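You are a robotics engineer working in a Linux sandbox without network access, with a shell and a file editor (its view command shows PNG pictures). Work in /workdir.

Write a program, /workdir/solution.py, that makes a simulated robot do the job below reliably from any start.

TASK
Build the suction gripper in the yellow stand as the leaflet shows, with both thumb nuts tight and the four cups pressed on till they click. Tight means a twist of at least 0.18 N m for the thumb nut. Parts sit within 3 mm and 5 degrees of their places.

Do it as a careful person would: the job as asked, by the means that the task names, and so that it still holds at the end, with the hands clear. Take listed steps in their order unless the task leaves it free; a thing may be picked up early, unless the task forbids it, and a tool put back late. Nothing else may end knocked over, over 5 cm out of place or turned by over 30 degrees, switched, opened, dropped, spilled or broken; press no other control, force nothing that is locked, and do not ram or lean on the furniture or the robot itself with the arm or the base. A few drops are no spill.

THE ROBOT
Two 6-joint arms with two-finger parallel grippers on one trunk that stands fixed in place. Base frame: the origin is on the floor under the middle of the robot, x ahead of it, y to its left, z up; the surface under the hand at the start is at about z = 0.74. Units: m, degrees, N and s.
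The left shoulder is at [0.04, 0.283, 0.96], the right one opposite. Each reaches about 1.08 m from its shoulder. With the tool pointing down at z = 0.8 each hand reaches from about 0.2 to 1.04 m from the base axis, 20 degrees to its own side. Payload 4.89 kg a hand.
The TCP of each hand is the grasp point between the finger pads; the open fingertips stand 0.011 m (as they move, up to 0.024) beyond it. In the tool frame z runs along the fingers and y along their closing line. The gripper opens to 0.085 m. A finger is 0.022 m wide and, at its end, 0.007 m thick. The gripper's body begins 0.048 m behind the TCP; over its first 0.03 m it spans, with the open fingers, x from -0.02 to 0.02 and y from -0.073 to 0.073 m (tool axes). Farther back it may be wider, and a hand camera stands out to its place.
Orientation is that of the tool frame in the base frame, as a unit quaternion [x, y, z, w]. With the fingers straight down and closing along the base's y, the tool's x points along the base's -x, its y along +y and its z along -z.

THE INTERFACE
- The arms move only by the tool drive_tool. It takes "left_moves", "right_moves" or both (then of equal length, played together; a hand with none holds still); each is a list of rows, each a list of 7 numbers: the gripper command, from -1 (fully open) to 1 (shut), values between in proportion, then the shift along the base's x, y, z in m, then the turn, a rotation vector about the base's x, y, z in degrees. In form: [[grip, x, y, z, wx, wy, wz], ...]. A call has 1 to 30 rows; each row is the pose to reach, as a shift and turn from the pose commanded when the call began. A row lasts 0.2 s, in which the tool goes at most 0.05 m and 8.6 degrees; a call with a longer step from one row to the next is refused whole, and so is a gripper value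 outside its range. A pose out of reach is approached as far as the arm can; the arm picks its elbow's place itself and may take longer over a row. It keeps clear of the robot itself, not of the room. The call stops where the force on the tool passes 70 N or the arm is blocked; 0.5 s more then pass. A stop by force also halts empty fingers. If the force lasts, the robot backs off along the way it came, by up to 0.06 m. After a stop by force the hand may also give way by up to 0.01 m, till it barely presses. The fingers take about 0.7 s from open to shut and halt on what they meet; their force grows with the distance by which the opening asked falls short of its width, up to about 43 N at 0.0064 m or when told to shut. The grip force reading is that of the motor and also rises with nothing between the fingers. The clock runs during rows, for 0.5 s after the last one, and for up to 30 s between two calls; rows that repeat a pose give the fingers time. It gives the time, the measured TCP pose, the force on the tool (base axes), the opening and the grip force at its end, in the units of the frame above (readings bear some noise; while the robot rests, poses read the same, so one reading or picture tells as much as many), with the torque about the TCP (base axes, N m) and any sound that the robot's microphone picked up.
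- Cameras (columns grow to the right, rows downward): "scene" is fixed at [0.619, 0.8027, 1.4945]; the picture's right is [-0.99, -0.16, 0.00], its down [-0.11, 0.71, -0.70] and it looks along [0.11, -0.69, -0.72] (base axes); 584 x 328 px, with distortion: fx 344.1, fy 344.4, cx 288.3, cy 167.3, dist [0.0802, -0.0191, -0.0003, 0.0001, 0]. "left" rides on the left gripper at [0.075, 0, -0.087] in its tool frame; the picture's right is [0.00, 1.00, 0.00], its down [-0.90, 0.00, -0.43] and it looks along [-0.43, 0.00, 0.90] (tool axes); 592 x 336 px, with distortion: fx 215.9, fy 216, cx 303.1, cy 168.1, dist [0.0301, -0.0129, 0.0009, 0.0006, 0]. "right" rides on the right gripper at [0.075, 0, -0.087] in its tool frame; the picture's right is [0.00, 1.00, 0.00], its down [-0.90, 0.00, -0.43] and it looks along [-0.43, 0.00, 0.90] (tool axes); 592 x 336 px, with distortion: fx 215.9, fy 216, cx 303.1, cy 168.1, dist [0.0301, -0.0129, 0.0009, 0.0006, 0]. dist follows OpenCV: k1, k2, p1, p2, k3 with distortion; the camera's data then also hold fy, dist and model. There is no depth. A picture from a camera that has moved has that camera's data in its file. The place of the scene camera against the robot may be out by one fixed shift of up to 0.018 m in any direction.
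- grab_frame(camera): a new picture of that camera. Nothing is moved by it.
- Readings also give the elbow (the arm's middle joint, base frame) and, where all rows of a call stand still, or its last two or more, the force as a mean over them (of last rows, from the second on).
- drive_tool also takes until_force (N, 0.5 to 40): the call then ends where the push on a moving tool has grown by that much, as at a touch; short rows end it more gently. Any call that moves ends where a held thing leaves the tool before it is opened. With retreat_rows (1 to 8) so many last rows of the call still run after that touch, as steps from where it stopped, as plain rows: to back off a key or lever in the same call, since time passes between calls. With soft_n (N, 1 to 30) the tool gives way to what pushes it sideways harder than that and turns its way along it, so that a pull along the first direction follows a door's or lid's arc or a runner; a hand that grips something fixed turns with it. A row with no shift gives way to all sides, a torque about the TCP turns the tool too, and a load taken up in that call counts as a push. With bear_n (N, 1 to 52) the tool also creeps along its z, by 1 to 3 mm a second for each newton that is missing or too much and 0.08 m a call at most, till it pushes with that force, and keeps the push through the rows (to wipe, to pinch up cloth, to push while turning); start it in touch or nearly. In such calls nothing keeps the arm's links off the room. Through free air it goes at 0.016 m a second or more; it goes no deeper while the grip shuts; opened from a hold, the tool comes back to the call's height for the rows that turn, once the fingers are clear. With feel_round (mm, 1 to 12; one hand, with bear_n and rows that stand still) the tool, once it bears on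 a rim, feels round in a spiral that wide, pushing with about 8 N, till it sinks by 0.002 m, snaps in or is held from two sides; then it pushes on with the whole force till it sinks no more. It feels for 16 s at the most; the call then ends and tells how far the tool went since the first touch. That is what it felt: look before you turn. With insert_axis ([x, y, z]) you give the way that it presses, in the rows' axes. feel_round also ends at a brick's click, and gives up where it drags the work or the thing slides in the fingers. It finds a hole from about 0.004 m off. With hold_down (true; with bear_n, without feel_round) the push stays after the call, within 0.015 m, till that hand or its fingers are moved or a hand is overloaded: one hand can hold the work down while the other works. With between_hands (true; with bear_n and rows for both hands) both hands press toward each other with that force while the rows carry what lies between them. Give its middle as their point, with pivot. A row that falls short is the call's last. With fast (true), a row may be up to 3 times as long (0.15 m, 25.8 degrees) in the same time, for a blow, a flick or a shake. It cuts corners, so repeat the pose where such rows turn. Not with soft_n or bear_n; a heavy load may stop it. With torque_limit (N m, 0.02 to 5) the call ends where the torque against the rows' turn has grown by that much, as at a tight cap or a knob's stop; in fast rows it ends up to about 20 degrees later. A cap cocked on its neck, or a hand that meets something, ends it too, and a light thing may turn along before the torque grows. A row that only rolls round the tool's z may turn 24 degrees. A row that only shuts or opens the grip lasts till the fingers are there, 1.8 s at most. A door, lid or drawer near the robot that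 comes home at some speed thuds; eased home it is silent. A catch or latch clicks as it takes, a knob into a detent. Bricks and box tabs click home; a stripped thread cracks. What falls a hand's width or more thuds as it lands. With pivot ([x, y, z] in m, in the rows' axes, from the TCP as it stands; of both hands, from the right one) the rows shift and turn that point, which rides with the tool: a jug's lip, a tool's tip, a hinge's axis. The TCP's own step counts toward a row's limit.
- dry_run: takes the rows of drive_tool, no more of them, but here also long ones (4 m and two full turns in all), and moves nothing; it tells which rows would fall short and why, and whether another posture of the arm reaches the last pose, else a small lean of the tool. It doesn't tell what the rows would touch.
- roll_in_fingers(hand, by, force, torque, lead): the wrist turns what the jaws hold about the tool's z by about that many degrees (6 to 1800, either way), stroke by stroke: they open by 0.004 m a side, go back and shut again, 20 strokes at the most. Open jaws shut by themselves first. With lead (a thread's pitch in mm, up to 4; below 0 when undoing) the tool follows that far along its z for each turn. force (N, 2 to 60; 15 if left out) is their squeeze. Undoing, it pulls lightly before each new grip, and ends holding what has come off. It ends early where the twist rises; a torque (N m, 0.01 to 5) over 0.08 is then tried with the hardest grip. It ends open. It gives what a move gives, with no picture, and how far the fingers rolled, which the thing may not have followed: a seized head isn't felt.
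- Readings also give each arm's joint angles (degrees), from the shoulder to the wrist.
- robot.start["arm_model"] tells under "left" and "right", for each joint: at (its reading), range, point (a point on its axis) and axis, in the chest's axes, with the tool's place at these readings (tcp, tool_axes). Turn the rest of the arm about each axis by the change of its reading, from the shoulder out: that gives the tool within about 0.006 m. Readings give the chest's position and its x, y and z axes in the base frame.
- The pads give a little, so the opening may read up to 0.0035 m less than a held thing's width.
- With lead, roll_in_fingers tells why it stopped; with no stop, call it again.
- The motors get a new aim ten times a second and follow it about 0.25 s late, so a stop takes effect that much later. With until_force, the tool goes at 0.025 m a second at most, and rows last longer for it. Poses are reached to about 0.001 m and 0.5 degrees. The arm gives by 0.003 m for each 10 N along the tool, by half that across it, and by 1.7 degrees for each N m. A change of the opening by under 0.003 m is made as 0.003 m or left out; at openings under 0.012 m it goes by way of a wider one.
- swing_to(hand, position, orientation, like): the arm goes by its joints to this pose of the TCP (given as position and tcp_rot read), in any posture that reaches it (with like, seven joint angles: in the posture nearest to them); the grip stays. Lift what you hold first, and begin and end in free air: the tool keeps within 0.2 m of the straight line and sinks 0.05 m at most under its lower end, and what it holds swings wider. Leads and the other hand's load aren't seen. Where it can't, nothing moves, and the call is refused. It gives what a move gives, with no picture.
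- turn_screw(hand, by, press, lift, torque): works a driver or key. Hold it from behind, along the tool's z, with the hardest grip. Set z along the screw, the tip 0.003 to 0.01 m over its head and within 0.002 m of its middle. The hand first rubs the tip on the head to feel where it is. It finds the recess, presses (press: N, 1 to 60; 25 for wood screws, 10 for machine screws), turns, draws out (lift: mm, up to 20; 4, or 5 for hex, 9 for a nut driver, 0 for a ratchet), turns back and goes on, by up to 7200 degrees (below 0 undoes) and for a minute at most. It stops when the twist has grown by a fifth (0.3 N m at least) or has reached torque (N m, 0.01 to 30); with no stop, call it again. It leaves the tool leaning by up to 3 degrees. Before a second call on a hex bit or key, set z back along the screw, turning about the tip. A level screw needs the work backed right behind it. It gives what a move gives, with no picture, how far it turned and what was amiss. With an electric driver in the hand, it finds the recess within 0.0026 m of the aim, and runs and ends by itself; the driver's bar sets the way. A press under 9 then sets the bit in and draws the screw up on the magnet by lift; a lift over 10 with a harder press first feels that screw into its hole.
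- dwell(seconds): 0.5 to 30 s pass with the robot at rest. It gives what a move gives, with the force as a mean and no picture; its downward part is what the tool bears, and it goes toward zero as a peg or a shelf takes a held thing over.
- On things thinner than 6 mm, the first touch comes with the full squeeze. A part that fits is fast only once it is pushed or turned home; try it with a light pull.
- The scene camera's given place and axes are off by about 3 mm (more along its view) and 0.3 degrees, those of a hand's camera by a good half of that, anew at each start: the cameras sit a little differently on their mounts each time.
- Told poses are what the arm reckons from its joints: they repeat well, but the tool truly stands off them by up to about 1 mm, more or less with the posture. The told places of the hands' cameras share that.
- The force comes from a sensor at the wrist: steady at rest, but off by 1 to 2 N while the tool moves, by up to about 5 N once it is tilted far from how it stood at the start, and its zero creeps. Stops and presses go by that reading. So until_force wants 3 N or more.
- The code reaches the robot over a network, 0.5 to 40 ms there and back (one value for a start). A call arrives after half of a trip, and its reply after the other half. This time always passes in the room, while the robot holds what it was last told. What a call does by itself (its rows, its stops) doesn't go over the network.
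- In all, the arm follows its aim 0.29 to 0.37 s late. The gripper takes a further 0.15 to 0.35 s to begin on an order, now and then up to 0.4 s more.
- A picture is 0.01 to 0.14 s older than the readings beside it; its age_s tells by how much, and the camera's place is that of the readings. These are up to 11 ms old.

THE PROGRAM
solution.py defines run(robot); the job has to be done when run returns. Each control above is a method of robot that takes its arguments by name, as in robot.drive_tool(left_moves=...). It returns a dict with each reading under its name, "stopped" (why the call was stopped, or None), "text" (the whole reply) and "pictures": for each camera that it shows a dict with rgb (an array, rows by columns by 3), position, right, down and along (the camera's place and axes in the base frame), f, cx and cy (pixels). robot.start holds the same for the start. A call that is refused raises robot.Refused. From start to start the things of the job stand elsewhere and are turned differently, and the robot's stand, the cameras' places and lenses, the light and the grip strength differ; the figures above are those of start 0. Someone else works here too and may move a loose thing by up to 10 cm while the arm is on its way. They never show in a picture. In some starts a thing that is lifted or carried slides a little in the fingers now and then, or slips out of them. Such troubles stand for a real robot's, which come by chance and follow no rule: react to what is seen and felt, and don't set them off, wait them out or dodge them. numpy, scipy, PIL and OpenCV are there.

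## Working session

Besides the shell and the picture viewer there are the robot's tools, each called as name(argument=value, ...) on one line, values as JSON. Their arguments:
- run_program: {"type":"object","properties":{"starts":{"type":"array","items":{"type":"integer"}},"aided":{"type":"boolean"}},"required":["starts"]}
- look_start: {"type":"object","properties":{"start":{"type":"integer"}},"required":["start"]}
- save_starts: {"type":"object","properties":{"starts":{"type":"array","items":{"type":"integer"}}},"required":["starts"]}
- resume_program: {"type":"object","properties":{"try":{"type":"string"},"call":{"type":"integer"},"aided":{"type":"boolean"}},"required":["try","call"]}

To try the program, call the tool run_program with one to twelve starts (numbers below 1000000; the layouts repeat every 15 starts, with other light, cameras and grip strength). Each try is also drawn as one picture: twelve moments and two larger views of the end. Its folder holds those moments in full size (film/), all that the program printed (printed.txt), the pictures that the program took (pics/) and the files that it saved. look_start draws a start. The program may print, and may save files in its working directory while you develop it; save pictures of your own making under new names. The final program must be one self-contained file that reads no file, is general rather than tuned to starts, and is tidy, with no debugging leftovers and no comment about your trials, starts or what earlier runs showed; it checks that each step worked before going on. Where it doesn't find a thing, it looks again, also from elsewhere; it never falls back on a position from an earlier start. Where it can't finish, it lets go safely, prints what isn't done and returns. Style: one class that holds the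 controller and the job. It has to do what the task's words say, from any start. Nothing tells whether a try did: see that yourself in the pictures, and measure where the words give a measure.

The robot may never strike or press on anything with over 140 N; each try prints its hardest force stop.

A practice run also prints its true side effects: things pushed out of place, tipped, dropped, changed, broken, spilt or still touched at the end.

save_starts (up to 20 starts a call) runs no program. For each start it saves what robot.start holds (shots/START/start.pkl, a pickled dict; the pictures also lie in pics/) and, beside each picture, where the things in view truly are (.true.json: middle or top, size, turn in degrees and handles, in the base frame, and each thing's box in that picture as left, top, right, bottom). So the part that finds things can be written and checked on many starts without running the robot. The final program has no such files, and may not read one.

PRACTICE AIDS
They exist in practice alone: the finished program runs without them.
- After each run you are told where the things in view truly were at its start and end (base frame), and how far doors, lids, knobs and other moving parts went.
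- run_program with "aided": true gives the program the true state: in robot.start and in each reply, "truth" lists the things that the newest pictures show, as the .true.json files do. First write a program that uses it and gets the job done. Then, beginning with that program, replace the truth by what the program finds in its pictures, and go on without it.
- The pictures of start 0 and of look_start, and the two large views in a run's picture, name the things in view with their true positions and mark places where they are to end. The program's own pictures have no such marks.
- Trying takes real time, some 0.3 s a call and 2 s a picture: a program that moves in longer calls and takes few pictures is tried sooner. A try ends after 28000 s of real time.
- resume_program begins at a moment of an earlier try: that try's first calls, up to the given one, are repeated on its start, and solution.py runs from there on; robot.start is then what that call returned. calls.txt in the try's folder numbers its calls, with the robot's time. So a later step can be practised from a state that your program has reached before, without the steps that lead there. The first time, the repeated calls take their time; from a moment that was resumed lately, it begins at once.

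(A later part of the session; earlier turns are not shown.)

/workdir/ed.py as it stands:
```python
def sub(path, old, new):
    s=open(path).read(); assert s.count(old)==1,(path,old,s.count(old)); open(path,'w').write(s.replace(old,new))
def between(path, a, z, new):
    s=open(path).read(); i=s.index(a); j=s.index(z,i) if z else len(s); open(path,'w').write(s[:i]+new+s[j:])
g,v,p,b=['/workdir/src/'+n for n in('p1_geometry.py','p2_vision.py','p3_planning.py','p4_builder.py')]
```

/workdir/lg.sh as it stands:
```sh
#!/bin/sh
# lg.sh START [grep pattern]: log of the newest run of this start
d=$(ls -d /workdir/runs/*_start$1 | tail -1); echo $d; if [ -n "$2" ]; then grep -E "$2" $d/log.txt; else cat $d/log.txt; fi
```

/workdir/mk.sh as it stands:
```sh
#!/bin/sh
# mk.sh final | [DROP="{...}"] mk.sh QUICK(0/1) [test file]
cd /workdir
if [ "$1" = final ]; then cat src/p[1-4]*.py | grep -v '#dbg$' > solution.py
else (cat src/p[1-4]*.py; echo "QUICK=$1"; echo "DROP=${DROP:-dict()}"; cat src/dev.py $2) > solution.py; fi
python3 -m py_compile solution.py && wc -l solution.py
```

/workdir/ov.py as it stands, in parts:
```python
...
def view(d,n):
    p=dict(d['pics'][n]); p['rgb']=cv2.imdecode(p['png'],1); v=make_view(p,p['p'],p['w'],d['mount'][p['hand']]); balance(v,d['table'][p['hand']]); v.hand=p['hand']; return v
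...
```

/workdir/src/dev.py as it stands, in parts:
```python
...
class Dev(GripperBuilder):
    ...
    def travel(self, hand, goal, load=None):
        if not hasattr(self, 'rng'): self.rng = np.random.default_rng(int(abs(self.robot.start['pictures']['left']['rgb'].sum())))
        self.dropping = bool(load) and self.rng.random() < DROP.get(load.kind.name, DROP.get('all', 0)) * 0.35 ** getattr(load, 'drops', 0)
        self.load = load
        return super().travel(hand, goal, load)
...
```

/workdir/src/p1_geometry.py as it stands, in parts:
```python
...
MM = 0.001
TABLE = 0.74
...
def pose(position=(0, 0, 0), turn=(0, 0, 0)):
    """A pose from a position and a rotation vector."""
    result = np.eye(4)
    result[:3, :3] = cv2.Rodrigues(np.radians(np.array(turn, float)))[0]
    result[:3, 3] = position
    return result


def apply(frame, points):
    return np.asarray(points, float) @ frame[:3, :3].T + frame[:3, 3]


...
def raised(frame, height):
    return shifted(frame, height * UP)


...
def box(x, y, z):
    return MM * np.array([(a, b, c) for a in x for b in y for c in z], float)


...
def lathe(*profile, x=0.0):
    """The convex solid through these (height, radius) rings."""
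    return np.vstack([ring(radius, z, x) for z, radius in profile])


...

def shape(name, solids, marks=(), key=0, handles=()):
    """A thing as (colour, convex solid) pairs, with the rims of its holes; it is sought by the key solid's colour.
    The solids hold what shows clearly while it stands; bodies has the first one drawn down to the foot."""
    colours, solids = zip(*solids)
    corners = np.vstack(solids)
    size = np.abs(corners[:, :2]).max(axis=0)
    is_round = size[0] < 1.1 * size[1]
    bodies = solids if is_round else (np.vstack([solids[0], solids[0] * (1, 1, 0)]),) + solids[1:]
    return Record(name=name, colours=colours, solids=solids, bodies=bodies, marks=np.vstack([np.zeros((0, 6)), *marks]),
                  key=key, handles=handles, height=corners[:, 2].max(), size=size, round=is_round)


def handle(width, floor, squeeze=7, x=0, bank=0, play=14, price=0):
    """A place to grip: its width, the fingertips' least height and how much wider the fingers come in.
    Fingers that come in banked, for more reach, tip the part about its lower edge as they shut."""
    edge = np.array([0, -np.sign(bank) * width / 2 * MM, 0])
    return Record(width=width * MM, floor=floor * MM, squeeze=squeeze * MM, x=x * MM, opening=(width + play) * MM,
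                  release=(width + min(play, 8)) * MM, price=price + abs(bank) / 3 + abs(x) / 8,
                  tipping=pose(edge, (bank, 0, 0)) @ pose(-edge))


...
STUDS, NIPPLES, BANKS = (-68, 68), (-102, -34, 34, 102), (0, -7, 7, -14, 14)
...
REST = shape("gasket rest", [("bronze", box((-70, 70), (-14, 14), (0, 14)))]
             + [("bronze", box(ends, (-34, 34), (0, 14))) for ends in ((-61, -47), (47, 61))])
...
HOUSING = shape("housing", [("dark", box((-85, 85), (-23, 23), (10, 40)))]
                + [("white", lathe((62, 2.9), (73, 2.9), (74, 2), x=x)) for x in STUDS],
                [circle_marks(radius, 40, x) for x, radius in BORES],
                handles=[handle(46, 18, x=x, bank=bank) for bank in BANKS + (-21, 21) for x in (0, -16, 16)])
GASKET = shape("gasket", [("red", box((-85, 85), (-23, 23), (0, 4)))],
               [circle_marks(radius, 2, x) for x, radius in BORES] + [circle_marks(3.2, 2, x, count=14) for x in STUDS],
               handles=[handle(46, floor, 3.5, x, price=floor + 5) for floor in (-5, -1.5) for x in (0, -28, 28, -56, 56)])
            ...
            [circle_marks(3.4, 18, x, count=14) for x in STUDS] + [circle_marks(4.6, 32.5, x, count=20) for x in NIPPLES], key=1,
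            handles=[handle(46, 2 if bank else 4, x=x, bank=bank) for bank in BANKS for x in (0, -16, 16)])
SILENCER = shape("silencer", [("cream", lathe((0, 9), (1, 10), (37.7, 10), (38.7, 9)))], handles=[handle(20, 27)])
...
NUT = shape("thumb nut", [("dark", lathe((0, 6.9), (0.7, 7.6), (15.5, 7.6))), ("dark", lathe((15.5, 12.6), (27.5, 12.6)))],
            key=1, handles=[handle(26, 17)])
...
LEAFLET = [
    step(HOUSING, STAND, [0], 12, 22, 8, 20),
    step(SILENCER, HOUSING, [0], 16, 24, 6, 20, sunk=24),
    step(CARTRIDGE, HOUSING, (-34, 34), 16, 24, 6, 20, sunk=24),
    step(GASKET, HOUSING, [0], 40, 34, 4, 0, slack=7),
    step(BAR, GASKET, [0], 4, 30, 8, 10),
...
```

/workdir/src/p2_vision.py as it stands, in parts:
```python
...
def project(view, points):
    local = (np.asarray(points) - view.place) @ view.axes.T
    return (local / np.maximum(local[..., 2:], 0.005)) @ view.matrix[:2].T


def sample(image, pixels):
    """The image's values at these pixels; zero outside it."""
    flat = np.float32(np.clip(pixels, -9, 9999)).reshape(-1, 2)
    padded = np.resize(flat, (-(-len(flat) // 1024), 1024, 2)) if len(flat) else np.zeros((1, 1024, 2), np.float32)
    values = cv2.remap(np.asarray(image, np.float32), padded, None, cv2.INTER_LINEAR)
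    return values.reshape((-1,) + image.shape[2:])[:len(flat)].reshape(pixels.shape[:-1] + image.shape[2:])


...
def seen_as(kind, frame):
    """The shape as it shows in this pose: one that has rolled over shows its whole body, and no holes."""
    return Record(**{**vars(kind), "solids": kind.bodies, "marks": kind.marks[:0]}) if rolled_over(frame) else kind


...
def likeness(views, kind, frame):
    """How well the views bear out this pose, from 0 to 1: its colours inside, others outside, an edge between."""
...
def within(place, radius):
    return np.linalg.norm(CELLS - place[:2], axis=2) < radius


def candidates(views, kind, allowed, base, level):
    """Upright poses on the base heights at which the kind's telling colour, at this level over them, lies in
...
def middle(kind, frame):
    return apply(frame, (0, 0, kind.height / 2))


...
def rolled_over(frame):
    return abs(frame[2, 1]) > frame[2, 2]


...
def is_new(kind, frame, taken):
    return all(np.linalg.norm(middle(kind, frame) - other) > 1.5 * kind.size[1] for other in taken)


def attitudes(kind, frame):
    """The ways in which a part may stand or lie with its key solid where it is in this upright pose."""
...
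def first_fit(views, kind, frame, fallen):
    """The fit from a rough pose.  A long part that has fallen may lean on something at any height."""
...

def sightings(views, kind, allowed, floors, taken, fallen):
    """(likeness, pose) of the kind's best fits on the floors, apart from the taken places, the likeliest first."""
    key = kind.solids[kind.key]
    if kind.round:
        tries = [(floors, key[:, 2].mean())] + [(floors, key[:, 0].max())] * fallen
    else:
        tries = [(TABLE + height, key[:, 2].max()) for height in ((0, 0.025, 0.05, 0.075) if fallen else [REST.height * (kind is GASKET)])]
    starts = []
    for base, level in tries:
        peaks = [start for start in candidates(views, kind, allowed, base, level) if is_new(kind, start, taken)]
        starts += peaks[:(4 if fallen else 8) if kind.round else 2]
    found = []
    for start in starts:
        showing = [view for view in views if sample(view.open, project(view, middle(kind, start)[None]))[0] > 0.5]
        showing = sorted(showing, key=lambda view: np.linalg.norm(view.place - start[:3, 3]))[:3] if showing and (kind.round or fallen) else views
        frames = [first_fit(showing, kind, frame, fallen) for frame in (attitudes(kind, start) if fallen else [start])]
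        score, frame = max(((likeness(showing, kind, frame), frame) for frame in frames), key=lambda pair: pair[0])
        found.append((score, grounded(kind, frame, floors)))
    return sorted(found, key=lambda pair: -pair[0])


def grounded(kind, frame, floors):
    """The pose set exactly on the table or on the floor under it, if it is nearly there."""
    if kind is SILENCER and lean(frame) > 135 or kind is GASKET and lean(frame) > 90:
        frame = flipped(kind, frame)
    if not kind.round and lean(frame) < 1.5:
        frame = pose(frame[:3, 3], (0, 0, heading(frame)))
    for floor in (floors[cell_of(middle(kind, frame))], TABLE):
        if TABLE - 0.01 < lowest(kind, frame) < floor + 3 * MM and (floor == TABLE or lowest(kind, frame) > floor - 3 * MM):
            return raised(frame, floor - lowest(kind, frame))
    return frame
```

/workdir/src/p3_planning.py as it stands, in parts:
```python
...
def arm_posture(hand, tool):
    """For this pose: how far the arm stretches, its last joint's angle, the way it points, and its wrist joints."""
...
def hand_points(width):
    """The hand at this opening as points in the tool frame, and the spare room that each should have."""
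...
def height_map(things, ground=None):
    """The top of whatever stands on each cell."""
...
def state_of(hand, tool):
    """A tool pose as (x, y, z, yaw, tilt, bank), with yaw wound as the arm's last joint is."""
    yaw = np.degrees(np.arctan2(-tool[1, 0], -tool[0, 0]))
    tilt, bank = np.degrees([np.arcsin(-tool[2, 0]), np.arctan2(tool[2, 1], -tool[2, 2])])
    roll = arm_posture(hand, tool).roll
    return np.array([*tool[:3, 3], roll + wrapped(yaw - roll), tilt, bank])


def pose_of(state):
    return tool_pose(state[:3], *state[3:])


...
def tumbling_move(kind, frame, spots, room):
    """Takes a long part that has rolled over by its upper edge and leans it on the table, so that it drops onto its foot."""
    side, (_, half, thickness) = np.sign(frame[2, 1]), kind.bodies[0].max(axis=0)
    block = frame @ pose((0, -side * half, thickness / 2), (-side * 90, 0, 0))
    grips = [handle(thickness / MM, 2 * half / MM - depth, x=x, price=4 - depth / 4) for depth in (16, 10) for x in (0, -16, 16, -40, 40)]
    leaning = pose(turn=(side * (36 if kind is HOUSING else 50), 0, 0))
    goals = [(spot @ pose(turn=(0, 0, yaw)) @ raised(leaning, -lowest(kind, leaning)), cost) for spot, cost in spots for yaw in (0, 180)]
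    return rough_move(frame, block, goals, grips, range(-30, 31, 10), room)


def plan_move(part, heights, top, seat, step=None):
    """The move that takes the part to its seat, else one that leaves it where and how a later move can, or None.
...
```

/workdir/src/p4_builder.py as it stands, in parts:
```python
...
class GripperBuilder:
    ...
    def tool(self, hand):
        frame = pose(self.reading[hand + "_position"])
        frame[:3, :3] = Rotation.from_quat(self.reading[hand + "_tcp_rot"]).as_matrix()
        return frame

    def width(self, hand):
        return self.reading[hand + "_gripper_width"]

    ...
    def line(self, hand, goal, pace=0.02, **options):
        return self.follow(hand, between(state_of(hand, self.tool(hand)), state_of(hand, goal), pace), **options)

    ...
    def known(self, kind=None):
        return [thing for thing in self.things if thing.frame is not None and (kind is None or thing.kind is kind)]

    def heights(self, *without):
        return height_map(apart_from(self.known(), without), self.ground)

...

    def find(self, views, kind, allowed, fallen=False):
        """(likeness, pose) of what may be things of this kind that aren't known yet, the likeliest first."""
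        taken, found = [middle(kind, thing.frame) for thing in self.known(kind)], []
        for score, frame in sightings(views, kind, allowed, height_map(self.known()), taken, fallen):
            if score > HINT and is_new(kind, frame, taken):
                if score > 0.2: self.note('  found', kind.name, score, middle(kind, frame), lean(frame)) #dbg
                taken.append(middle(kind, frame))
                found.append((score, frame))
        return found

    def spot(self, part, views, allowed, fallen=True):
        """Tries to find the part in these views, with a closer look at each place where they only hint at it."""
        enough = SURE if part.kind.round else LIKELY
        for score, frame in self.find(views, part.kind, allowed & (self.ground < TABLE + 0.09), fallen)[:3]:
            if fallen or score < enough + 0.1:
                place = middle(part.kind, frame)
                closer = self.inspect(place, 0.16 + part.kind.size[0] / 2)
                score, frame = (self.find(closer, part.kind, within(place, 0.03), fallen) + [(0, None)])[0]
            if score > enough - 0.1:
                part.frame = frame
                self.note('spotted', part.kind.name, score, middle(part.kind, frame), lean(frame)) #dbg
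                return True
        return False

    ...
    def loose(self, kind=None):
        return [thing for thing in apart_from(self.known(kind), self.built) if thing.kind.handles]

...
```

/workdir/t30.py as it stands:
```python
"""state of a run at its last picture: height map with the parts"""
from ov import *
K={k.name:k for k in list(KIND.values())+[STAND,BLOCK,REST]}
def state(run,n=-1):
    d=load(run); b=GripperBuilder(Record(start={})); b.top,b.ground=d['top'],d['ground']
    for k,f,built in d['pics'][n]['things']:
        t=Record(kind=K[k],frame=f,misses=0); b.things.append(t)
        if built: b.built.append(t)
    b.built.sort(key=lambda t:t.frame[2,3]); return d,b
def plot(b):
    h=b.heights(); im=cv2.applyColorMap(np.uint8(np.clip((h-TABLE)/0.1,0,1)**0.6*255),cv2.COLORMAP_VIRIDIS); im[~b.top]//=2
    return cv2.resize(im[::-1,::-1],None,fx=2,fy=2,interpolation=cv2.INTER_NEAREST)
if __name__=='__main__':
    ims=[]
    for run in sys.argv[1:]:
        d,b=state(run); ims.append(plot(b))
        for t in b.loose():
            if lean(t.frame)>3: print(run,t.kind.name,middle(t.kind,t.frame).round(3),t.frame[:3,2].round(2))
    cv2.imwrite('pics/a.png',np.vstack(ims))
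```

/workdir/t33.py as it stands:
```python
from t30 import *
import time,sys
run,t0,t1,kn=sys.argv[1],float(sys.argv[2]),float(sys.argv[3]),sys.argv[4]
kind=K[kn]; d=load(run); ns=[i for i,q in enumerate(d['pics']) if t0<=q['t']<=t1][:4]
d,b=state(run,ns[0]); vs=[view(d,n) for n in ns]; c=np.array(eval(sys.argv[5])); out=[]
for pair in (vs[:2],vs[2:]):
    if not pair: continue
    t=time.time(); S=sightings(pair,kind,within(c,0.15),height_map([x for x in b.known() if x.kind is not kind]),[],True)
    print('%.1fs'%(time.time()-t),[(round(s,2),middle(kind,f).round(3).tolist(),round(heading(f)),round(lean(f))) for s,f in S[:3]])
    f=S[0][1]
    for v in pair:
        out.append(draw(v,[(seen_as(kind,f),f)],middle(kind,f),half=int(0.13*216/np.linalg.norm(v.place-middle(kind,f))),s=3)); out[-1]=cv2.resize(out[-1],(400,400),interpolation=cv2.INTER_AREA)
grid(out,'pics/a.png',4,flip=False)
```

View /workdir/pics/a.png

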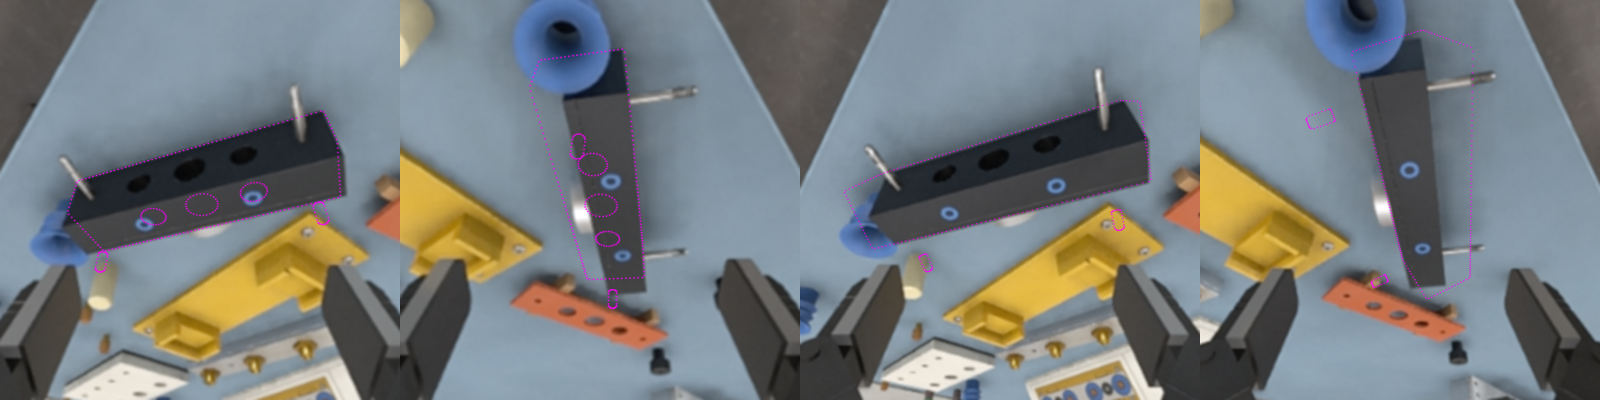

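```bash
cd /workdir && cat > e12.py <<'EOF'
from ed import *
between(g,'def shape(name','def handle(','''def shape(name, solids, marks=(), key=0, handles=(), underside=()):
    """A thing as (colour, convex solid) pairs, with the rims of its holes; it is sought by the key solid's colour.
    The solids of its underside don't show clearly while it stands."""
    colours, bodies = zip(*solids, *underside)
    corners = np.vstack(bodies)
    size = np.abs(corners[:, :2]).max(axis=0)
    return Record(name=name, colours=colours[:len(solids)], solids=bodies[:len(solids)], key=key, all_colours=colours, bodies=bodies,
                  marks=np.vstack([np.zeros((0, 6)), *marks]), handles=handles, height=corners[:, 2].max(), size=size,
                  round=size[0] < 1.1 * size[1])


''')
sub(g,'''for bank in BANKS + (-21, 21) for x in (0, -16, 16)])''','''for bank in BANKS + (-21, 21) for x in (0, -16, 16)],
                underside=[("white", lathe((0, 20), (10, 20)))])''')
sub(g,'''for bank in BANKS for x in (0, -16, 16)])''','''for bank in BANKS for x in (0, -16, 16)],
            underside=[("white", box((-122, 122), (-23, 23), (0, 18)))])''')
sub(v,'''    return Record(**{**vars(kind), "solids": kind.bodies, "marks": kind.marks[:0]}) if rolled_over(frame) else kind''',
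'''    whole = {"colours": kind.all_colours, "solids": kind.bodies, "marks": kind.marks[:0]}
    return Record(**{**vars(kind), **whole}) if rolled_over(frame) else kind''')
sub(p,'kind.bodies[0].max(axis=0)','kind.solids[0].max(axis=0)')
sub(p,'''    grips = [handle(thickness / MM, 2 * half / MM - depth, x=x, price=4 - depth / 4) for depth in (16, 10) for x in (0, -16, 16, -40, 40)]
    leaning = pose(turn=(side * (36 if kind is HOUSING else 50), 0, 0))''','''    grips = [handle(thickness / MM, 2 * half / MM - depth, x=x / MM, price=4 - depth / 4)
             for depth in (16, 10) for x in {grip.x for grip in kind.handles}]
    leaning = pose(turn=(side * (34 if kind is HOUSING else 50), 0, 0))''')
EOF
python3 e12.py && python3 t33.py 13 70 90 housing "(0.68,0.218,0.763)" && python3 t33.py 7 95 112 housing "(1.028,0.182,0.763)" && cp pics/a.png pics/b.png && python3 t33.py 13 132 155 housing "(0.705,0.218,0.763)" && python3 -c "
import cv2,numpy as np
a,b=cv2.imread('/workdir/pics/a.png'),cv2.imread('/workdir/pics/b.png'); w=max(a.shape[1],b.shape[1]); f=lambda x:np.pad(x,((0,0),(0,w-x.shape[1]),(0,0)))
cv2.imwrite('/workdir/pics/a.png',np.vstack([f(a),f(b)]))"
```

```text
3.5s [(np.float64(0.65), [0.655, 0.257, 0.764], 45, 89), (np.float64(0.45), [0.672, 0.24, 0.763], 45, 91), (np.float64(0.17), [0.639, 0.263, 0.826], 41, 14)]
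2.5s [(np.float64(0.53), [0.658, 0.255, 0.782], 45, 30), (np.float64(0.45), [0.644, 0.248, 0.798], 46, 26), (np.float64(0.28), [0.673, 0.288, 0.807], 45, 31)]
3.3s [(np.float64(0.62), [1.028, 0.179, 0.765], 105, 90), (np.float64(0.46), [1.021, 0.183, 0.764], 106, 89), (np.float64(0.4), [0.998, 0.176, 0.763], 106, 90)]
3.9s [(np.float64(0.43), [1.021, 0.183, 0.763], 106, 90), (np.float64(0.27), [0.995, 0.175, 0.767], 106, 81), (np.float64(0.08), [1.069, 0.108, 0.78], 159, 11)]
2.9s [(np.float64(0.5), [0.706, 0.216, 0.764], 59, 88), (np.float64(0.5), [0.706, 0.216, 0.764], 59, 88), (np.float64(0.28), [0.667, 0.225, 0.809], 59, 137)]
3.4s [(np.float64(0.51), [0.706, 0.216, 0.764], 59, 88), (np.float64(0.51), [0.706, 0.216, 0.764], 59, 88), (np.float64(0.43), [0.705, 0.216, 0.766], 59, 88)]
```

View /workdir/pics/a.png

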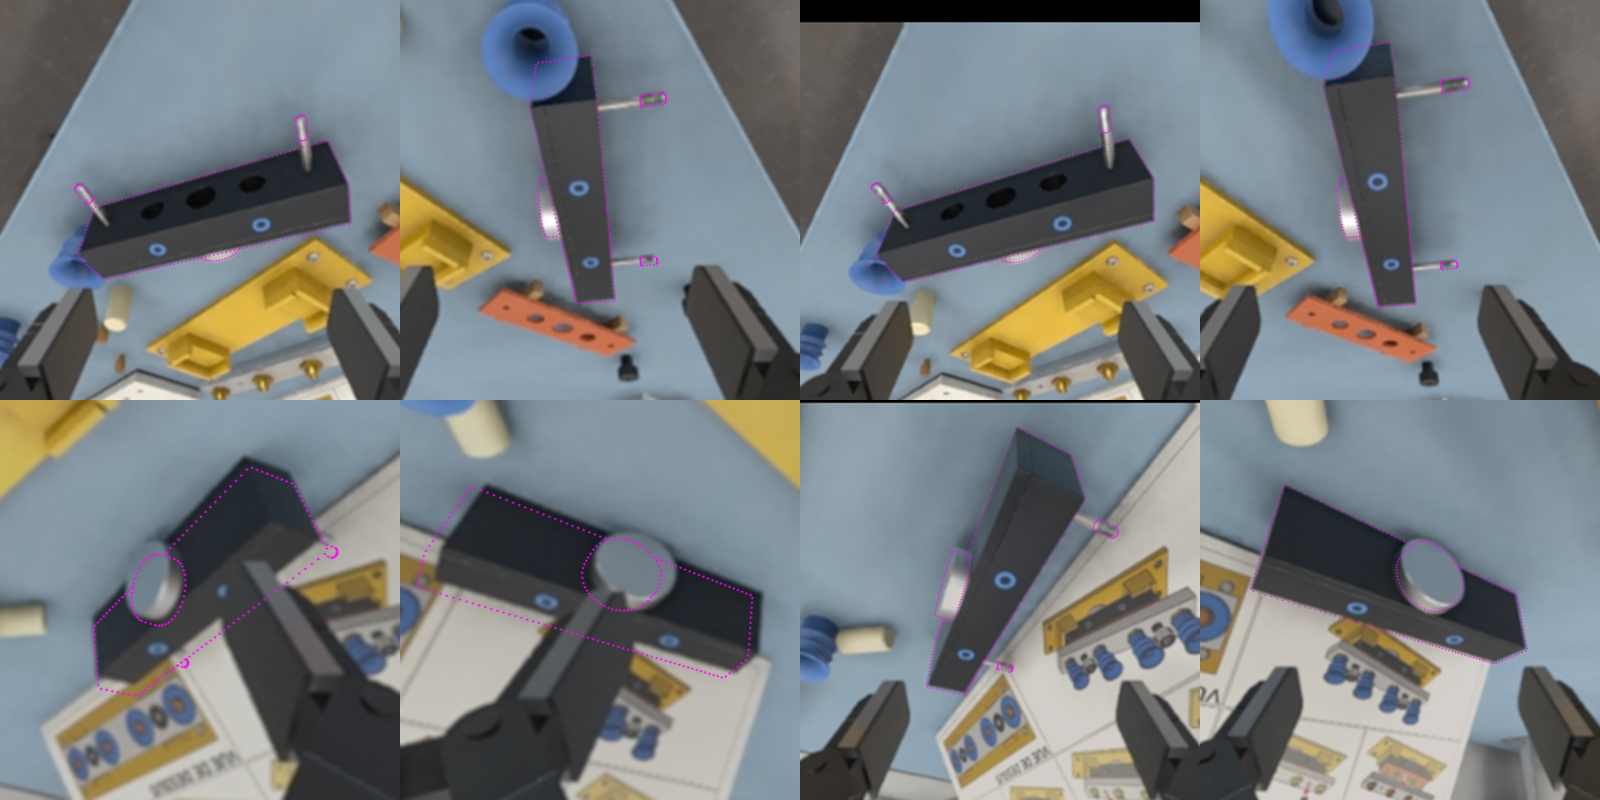

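```bash
cd /workdir && cat > e13.py <<'EOF'
from ed import *
between(v,'def sightings(','def grounded','''def sightings(views, kind, allowed, floors, taken, fallen, hints=()):
    """(likeness, pose) of the kind's best fits on the floors or from the hinted poses, apart from the taken places,
    the likeliest first."""
    key = kind.solids[kind.key]
    if kind.round:
        tries = [(floors, key[:, 2].mean())] + [(floors, key[:, 0].max())] * fallen
    else:
        tries = [(TABLE + height, key[:, 2].max()) for height in ((0, 0.025, 0.05, 0.075) if fallen else [REST.height * (kind is GASKET)])]
    groups = [[hint] for hint in hints]
    for base, level in tries:
        peaks = [start for start in candidates(views, kind, allowed, base, level) if is_new(kind, start, taken)]
        groups += [attitudes(kind, start) if fallen else [start] for start in peaks[:(4 if fallen else 8) if kind.round else 2]]
    found = []
    for starts in groups:
        spine = middle(kind, starts[0]) + np.outer((-1, 0, 1), starts[0][:3, 0]) * (kind.size[0] - kind.size[1])
        showing = [view for view in views if sample(view.open, project(view, spine)).max() > 0.5]
        showing = sorted(showing, key=lambda view: np.linalg.norm(view.place - spine[1]))[:3] if showing and (kind.round or fallen) else views
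        frames = [first_fit(showing, kind, start, fallen) for start in starts]
        score, frame = max(((likeness(showing, kind, frame), frame) for frame in frames), key=lambda pair: pair[0])
        found.append((score, grounded(kind, frame, floors)))
    return sorted(found, key=lambda pair: -pair[0])


''')
sub(b,'def find(self, views, kind, allowed, fallen=False):','def find(self, views, kind, allowed, fallen=False, hints=()):')
sub(b,'height_map(self.known()), taken, fallen):','height_map(self.known()), taken, fallen, hints):')
sub(b,'within(place, 0.03), fallen) + [(0, None)])[0]','within(place, 0.03), fallen, [frame]) + [(0, None)])[0]')
EOF
python3 e13.py && python3 t33.py 7 95 112 housing "(1.028,0.182,0.763)" && DROP="{'housing':1,'gasket':1,'cup bar':1,'tumble':1,'stop':'thumb nut'}" ./mk.sh 1 && sed -i 's/0.35 \*\* getattr/DROP.get("again", 0.0) ** getattr/' src/dev.py && DROP="{'housing':1,'gasket':1,'cup bar':1,'tumble':1,'stop':'thumb nut'}" ./mk.sh 1
```

```text
3.5s [(np.float64(0.47), [1.021, 0.183, 0.763], 106, 93), (np.float64(0.46), [1.021, 0.183, 0.764], 106, 89), (np.float64(0.4), [0.998, 0.176, 0.763], 106, 90)]
3.9s [(np.float64(0.43), [1.021, 0.183, 0.763], 106, 90), (np.float64(0.27), [0.995, 0.175, 0.767], 106, 81), (np.float64(0.08), [1.069, 0.108, 0.78], 159, 11)]
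1412 solution.py
1412 solution.py
```

run_program(starts=[13,4])

```text
start 13: the program ran to its end; ended at 879 s after 451 calls; force stops 0; side effects: none; picture: runs/023_start13/film.png
truly, at the start (base frame, m): ejector housing middle [0.701, 0.261, 0.777], turned 97.0 degrees; ejector cartridge middle [1.002, -0.273, 0.759], turned 1.0 degrees; ejector cartridge middle [0.948, -0.286, 0.759], turned 62.0 degrees; silencer middle [0.73, 0.066, 0.759], turned 125.0 degrees; gasket middle [0.845, 0.346, 0.756], turned -78.0 degrees; cup bar middle [0.961, 0.07, 0.756], turned -101.0 degrees; bronze strainer middle [0.747, -0.005, 0.75], turned 153.0 degrees; bronze strainer middle [0.799, -0.059, 0.75], turned 123.0 degrees; bronze strainer middle [0.813, -0.268, 0.75], turned 7.0 degrees; bronze strainer middle [0.861, -0.293, 0.75], turned 110.0 degrees; thumb nut middle [0.717, 0.387, 0.753], turned -86.0 degrees; thumb nut middle [0.854, 0.486, 0.753], turned 123.0 degrees; bellows cup middle [0.671, 0.115, 0.76], turned -132.0 degrees; bellows cup middle [0.664, -0.071, 0.76], turned 90.0 degrees; bellows cup middle [0.734, -0.063, 0.76], turned 64.0 degrees; bellows cup middle [0.994, -0.21, 0.76], turned -79.0 degrees
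truly, at the end (base frame, m): ejector housing middle [0.74, 0.241, 0.763], turned 84.0 degrees; ejector cartridge middle [1.002, -0.273, 0.759], turned 1.0 degrees; ejector cartridge middle [0.948, -0.286, 0.759], turned 62.0 degrees; silencer middle [0.73, 0.066, 0.759], turned 125.0 degrees; gasket middle [0.845, 0.346, 0.756], turned -78.0 degrees; cup bar middle [0.961, 0.07, 0.756], turned -101.0 degrees; bronze strainer middle [0.747, -0.005, 0.75], turned 153.0 degrees; bronze strainer middle [0.799, -0.059, 0.75], turned 123.0 degrees; bronze strainer middle [0.813, -0.268, 0.75], turned 7.0 degrees; bronze strainer middle [0.861, -0.293, 0.75], turned 110.0 degrees; thumb nut middle [0.717, 0.387, 0.753], turned -86.0 degrees; thumb nut middle [0.854, 0.486, 0.753], turned 123.0 degrees; bellows cup middle [0.671, 0.115, 0.76], turned -132.0 degrees; bellows cup middle [0.664, -0.071, 0.76], turned 90.0 degrees; bellows cup middle [0.734, -0.063, 0.76], turned 64.0 degrees; bellows cup middle [0.994, -0.21, 0.76], turned -79.0 degrees
Stopped: the housing won't go home
Not done: 1 x housing
Not done: 1 x silencer
Not done: 2 x cartridge
Not done: 1 x gasket
Not done: 1 x cup bar
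Not done: 2 x thumb nut
Not done: 4 x strainer
Not done: 4 x cup

start 4: the program ran to its end; ended at 251 s after 140 calls; force stops 0; side effects: none; picture: runs/023_start4/film.png
truly, at the start (base frame, m): ejector housing middle [0.961, 0.437, 0.777], turned 41.0 degrees; ejector cartridge middle [0.959, 0.08, 0.759], turned 87.0 degrees; ejector cartridge middle [0.787, -0.281, 0.759], turned -19.0 degrees; silencer middle [0.652, -0.07, 0.759], turned -143.0 degrees; gasket middle [0.815, 0.325, 0.756], turned -90.0 degrees; cup bar middle [0.739, 0.114, 0.756], turned -83.0 degrees; bronze strainer middle [0.722, -0.319, 0.75], turned -126.0 degrees; bronze strainer middle [0.688, -0.262, 0.75], turned 158.0 degrees; bronze strainer middle [0.724, -0.182, 0.75], turned -100.0 degrees; bronze strainer middle [0.826, -0.352, 0.75], turned -160.0 degrees; thumb nut middle [0.938, 0.2, 0.753], turned 59.0 degrees; thumb nut middle [0.689, 0.34, 0.753], turned 132.0 degrees; bellows cup middle [0.912, 0.097, 0.76], turned -94.0 degrees; bellows cup middle [0.861, -0.09, 0.76], turned -15.0 degrees; bellows cup middle [0.67, -0.182, 0.76], turned 40.0 degrees; bellows cup middle [0.791, -0.128, 0.76], turned 16.0 degrees
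truly, at the end (base frame, m): ejector housing middle [0.85, 0.06, 0.789], turned -90.0 degrees; ejector cartridge middle [0.85, 0.094, 0.787], turned 11.0 degrees; ejector cartridge middle [0.849, 0.025, 0.787], turned 57.0 degrees; silencer middle [0.85, 0.059, 0.787], turned -143.0 degrees; gasket middle [1.008, 0.215, 0.742], turned -132.0 degrees; cup bar middle [0.739, 0.114, 0.756], turned -83.0 degrees; bronze strainer middle [0.722, -0.319, 0.75], turned -126.0 degrees; bronze strainer middle [0.688, -0.262, 0.75], turned 158.0 degrees; bronze strainer middle [0.724, -0.182, 0.75], turned -100.0 degrees; bronze strainer middle [0.826, -0.352, 0.75], turned -160.0 degrees; thumb nut middle [0.939, 0.2, 0.753], turned 58.0 degrees; thumb nut middle [0.689, 0.34, 0.753], turned 132.0 degrees; bellows cup middle [0.912, 0.097, 0.76], turned -94.0 degrees; bellows cup middle [0.861, -0.09, 0.76], turned -15.0 degrees; bellows cup middle [0.67, -0.182, 0.76], turned 40.0 degrees; bellows cup middle [0.791, -0.128, 0.76], turned 16.0 degrees
Stopped: the hand can't get at the gasket
Not done: 1 x gasket
Not done: 1 x cup bar
Not done: 2 x thumb nut
Not done: 4 x strainer
Not done: 4 x cup
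```

```bash
cd /workdir && python3 sm.py 13 | cut -c1-360 | head -6; python3 sm.py 4 | cut -c1-330 | head -14; python3 t30.py 4
```

```text
/workdir/runs/023_start13
 |spotted strainer 0.75 [0.813 -0.268 0.751] 0.00
45 housing L -90/0_0 |si 0.91 [-0.3 1.0 0.1] |hov 0.71 |TUMBLE [0.8 0.2 0.9 -86.4 -0.2 67.3] |INDUCED row 0/11 [0.766 0.195 0.874] |LOST housing 38.8 False |SEARCH housing [0.768 0.195 0.740] |spotted housing 0.66 [0.729 0.196 0.763] 90.33
90 housing l -86/0_56 |hov 0.73 |ih 0.76 [1.8 0.3 -1.3] [0.2 0.0 0.3] |put down [0.3 -0.2 16.8] |SEARCH housing [0.732 0.240 0.740] |spotted housing 0.67 [0.740 0.241 0.763] 90.18
131 housing l -87/0_56 |hov 0.75 |ih 0.75 [1.7 0.2 -1.4] [0.4 0.0 0.3] |put down [-0.3 0.1 16.8] |SEARCH housing [0.731 0.240 0.740] |spotted housing 0.69 [0.741 0.241 0.763] 90.19
172 housing l -87/0_56 |hov 0.71 |ih 0.75 [1.7 0.3 -1.3] [0.3 0.0 0.4] |put down [0.2 0.1 17.1] |SEARCH housing [0.732 0.240 0.740] |spotted housing 0.65 [0.743 0.242 0.763] 90.16
/workdir/runs/023_start4

35 housing L -90/20_0 |si 0.90 [-0.9 -0.1 -0.0] |hov 0.78 |TUMBLE [0.9 0.4 0.9 14.8 19.8 -82.0] |INDUCED row 0/23 [0.936 0.359 0.902] |LOST housing 38.8 False |SEARCH housing [0.940 0.354 0.740] |spotted housing 0.54 [0.932 0.287 0.777] 0.00
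84 housing L -90/0_0 |si 0.91 [0.3 0.1 -0.1] |hov 0.65 |ih 0.77 [0.1 0.5 -0.2] [0.3 0.0 -0.2] |pr [-0.0 0.1 -0.3] |sits 0.68 [-0.3 1.3 0.9]
117 silencer L -30/0_0 |si 0.66 [-0.2 0.2 -0.3] |hov 0.90 |ih 0.69 -0.7 |pr [0.0 -0.2 -0.5] |sits 0.55 [-0.4 -0.3 1.5]
141 cartridge L -90/20_0 |si 0.55 [-0.1 -0.0 -0.2] |hov 0.80 |ih 0.60 0.5 |pr [0.1 -0.3 0.4] |sits 0.64 [-0.2 0.1 1.1]
164 cartridge R 90/10_0 |si 0.63 [0.2 -0.6 -0.3] |hov 0.83 |ih 0.33 -0.1 |pr [-0.1 0.0 -0.3] |sits 0.74 [-0.5 -0.1 0.6]
198 gasket L -90/0_0 |si 0.75 [0.2 1.8 0.1] |hov 0.67 |TUMBLE [0.8 0.2 0.9 -90.4 0.1 82.7] |INDUCED row 0/13 [0.825 0.245 0.917] |LOST gasket 42.6 False |SEARCH gasket [0.844 0.245 0.740] |spotted gasket 0.81 [1.008 0.215 0.742] 0.00
245 PLAN gasket None
```

View /workdir/pics/a.png

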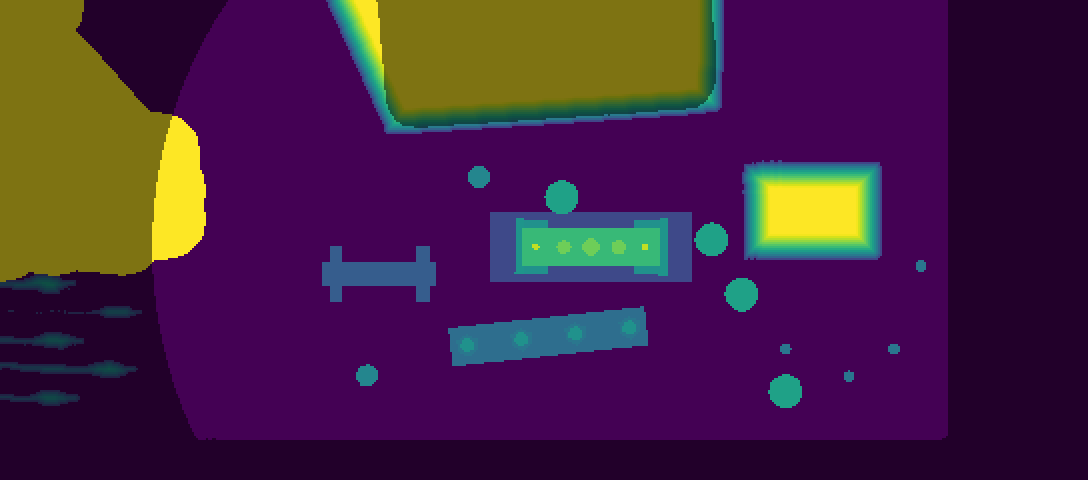

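```bash
cd /workdir && ./lg.sh 13 'PLAN' | sed -n 3p; grep -n "" runs/023_start13/calls.txt | sed -n 52,66p | cut -c1-260; cat > t34.py <<'EOF'
from t30 import *
d,b=state('runs/023_start4'); g=[t for t in b.things if t.kind is GASKET][0]
for f in (pose((1.008,0.215,TABLE),(0,0,48)),pose((0.9,0.4,TABLE),(0,0,48))):
    g.frame=f; nut=[n for n in b.loose(NUT) if n.frame[0,3]>0.9]
    for wo in ([],nut):
        m=plan_move(g,b.heights(g,*wo),b.top,b.known(HOUSING)[0].frame@LEAFLET[3].seats[0],LEAFLET[3]); print(m and (m.final,m.score,state_of(m.hand,m.pick).round(3),m.grip.x))
t=pose_of([0.728,0.24,0.787,-86,0,56])
for w in (0.038,0.04,0.054):
    P=apply(t,hand_points(w)[0]); i=P[:,2].argmin(); print(w,P[i].round(3),hand_points(w)[0][i].round(3))
print(arm_posture('left',t))
EOF
python3 t34.py
```

```text
   90 PLAN housing stage left 18.9 (0.746 0.197 0.793 -86 -0_0)>(0.717 0.239 0.784 -86 0_56)
52:52 96.7 s drive_tool
53:53 96.7 s grab_frame
54:54 97.8 s drive_tool
55:55 100.2 s drive_tool
56:56 102.3 s drive_tool
57:57 102.3 s grab_frame
58:58 105.2 s drive_tool
59:59 105.2 s grab_frame
60:60 106.3 s drive_tool
61:61 108.3 s drive_tool
62:62 109.5 s drive_tool
63:63 112.0 s drive_tool
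64:64 113.4 s drive_tool
65:65 116.2 s drive_tool
66:66 116.3 s grab_frame
None
None
(True, np.float64(18.751657352827298), array([ 0.9  ,  0.4  ,  0.762, 48.   ,  0.   ,  0.   ]), 0.0)
(True, np.float64(18.751657352827298), array([ 0.9  ,  0.4  ,  0.762, 48.   ,  0.   ,  0.   ]), 0.0)
0.038 [0.729 0.232 0.751] [-0.008 -0.029  0.021]
0.04 [0.732 0.229 0.752] [-0.011 -0.028  0.022]
0.054 [0.726 0.229 0.747] [-0.011 -0.034  0.02 ]
namespace(stretch=np.float64(0.44816857232214885), ahead=array([ 0.9921591 , -0.12498128,  0.        ]), joints=array([[0.52786162, 0.22600496, 0.92232468],
       [0.47164987, 0.2330859 , 0.83992263],
       [0.48839736, 0.36603522, 0.83992263]]), roll=np.float64(-83.69343302298715))
```

View /workdir/runs/023_start13/film.png

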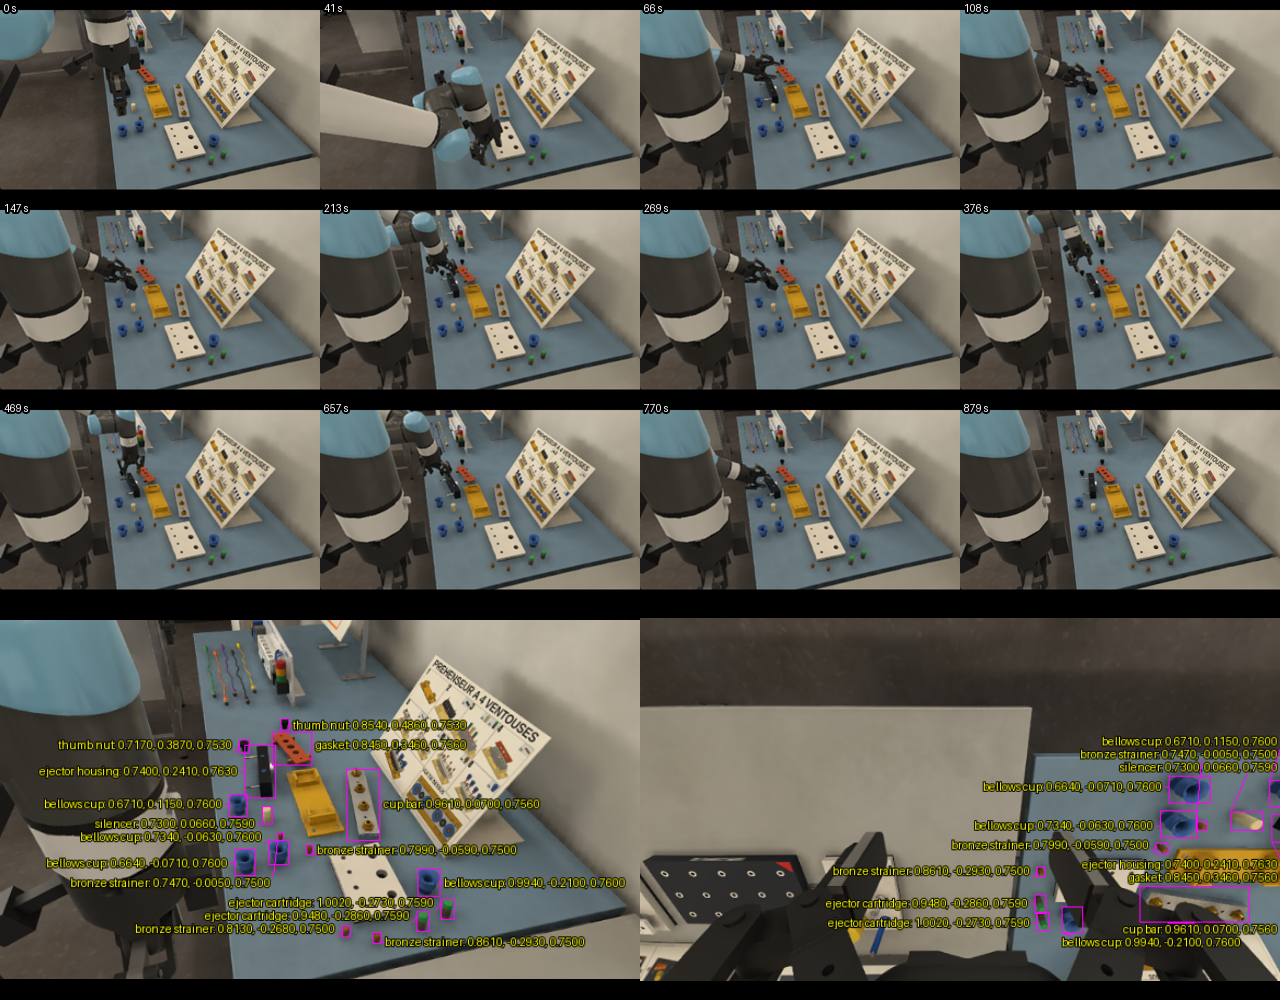

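```bash
cd /workdir && cat > tests/down1.py <<'EOF'
def TEST(b):
    h='left'; b.opening[h]=0.033; print(state_of(h,b.tool(h)).round(3), b.width(h))
    for k in range(9):
        s=b.line(h, raised(b.tool(h), -5*MM), 2.5*MM)
        print(b.tool(h)[2,3].round(4), b.reading[h+'_ft_force'], b.reading[h+'_ft_torque'], s and s[:60])
        if abs(b.reading[h+'_ft_force'][2])>12: break
    b.robot.grab_frame(camera='left'); b.robot.grab_frame(camera='scene')
EOF
./mk.sh 1 tests/down1.py
```

```text
1419 solution.py
```

resume_program(try="023_start13", call=60)

```text
start 13: the program ran to its end; ended at 115 s after 8 calls; force stops 0; side effects: grip housing is still touched; picture: runs/024_start13/film.png
truly, at the start (base frame, m): ejector housing middle [0.701, 0.261, 0.777], turned 97.0 degrees; ejector cartridge middle [1.002, -0.273, 0.759], turned 1.0 degrees; ejector cartridge middle [0.948, -0.286, 0.759], turned 62.0 degrees; silencer middle [0.73, 0.066, 0.759], turned 125.0 degrees; gasket middle [0.845, 0.346, 0.756], turned -78.0 degrees; cup bar middle [0.961, 0.07, 0.756], turned -101.0 degrees; bronze strainer middle [0.747, -0.005, 0.75], turned 153.0 degrees; bronze strainer middle [0.799, -0.059, 0.75], turned 123.0 degrees; bronze strainer middle [0.813, -0.268, 0.75], turned 7.0 degrees; bronze strainer middle [0.861, -0.293, 0.75], turned 110.0 degrees; thumb nut middle [0.717, 0.387, 0.753], turned -86.0 degrees; thumb nut middle [0.854, 0.486, 0.753], turned 123.0 degrees; bellows cup middle [0.671, 0.115, 0.76], turned -132.0 degrees; bellows cup middle [0.664, -0.071, 0.76], turned 90.0 degrees; bellows cup middle [0.734, -0.063, 0.76], turned 64.0 degrees; bellows cup middle [0.994, -0.21, 0.76], turned -79.0 degrees
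truly, at the end (base frame, m): ejector housing middle [0.73, 0.24, 0.772], turned 93.0 degrees; ejector cartridge middle [1.002, -0.273, 0.759], turned 1.0 degrees; ejector cartridge middle [0.948, -0.286, 0.759], turned 62.0 degrees; silencer middle [0.73, 0.066, 0.759], turned 125.0 degrees; gasket middle [0.845, 0.346, 0.756], turned -78.0 degrees; cup bar middle [0.961, 0.07, 0.756], turned -101.0 degrees; bronze strainer middle [0.747, -0.005, 0.75], turned 153.0 degrees; bronze strainer middle [0.799, -0.059, 0.75], turned 123.0 degrees; bronze strainer middle [0.813, -0.268, 0.75], turned 7.0 degrees; bronze strainer middle [0.861, -0.293, 0.75], turned 110.0 degrees; thumb nut middle [0.854, 0.486, 0.753], turned 123.0 degrees; bellows cup middle [0.671, 0.115, 0.76], turned -132.0 degrees; bellows cup middle [0.664, -0.071, 0.76], turned 90.0 degrees; bellows cup middle [0.734, -0.063, 0.76], turned 64.0 degrees; bellows cup middle [0.994, -0.21, 0.76], turned -79.0 degrees; gasket rest middle [0.845, 0.346, 0.747], turned -78.0 degrees
[  0.714   0.239   0.825 -86.84   -0.239  56.29 ] 0.04
0.8204 [1.3, 0.1, -4.3] [0.01, 0.29, 0.03] None
0.8147 [1.2, 0.1, -4.4] [0.02, 0.29, 0.02] None
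0.8101 [1.8, 0.0, -4.2] [0.03, 0.35, 0.04] None
0.8048 [1.6, 0.2, -4.0] [0.01, 0.38, -0.01] None
0.8023 [1.2, 0.6, 2.9] [0.07, 0.34, -0.02] None
0.802 [3.1, -0.2, 12.2] [-0.03, 0.24, 0.08] None
```

```bash
cd /workdir && ls runs/024_start13/pics | tail; ls runs/024_start13/film; python3 -c "
import cv2,glob,numpy as np
f=sorted(glob.glob('runs/024_start13/pics/*.png')); a=cv2.imread([x for x in f if 'scene' in x][-1]); b=cv2.imread([x for x in f if 'left' in x][-1])
cv2.imwrite('pics/a.png',np.hstack([cv2.resize(a[50:218,130:330],None,fx=4,fy=4,interpolation=cv2.INTER_CUBIC),cv2.resize(b[:,130:480],None,fx=2,fy=2,interpolation=cv2.INTER_CUBIC)]))"
```

```text
085_left.json
085_left.png
086_scene.json
086_scene.png
00_0s.png
01_12s.png
02_18s.png
03_34s.png
04_48s.png
05_60s.png
06_66s.png
07_79s.png
08_97s.png
09_108s.png
10_114s.png
11_115s.png
```

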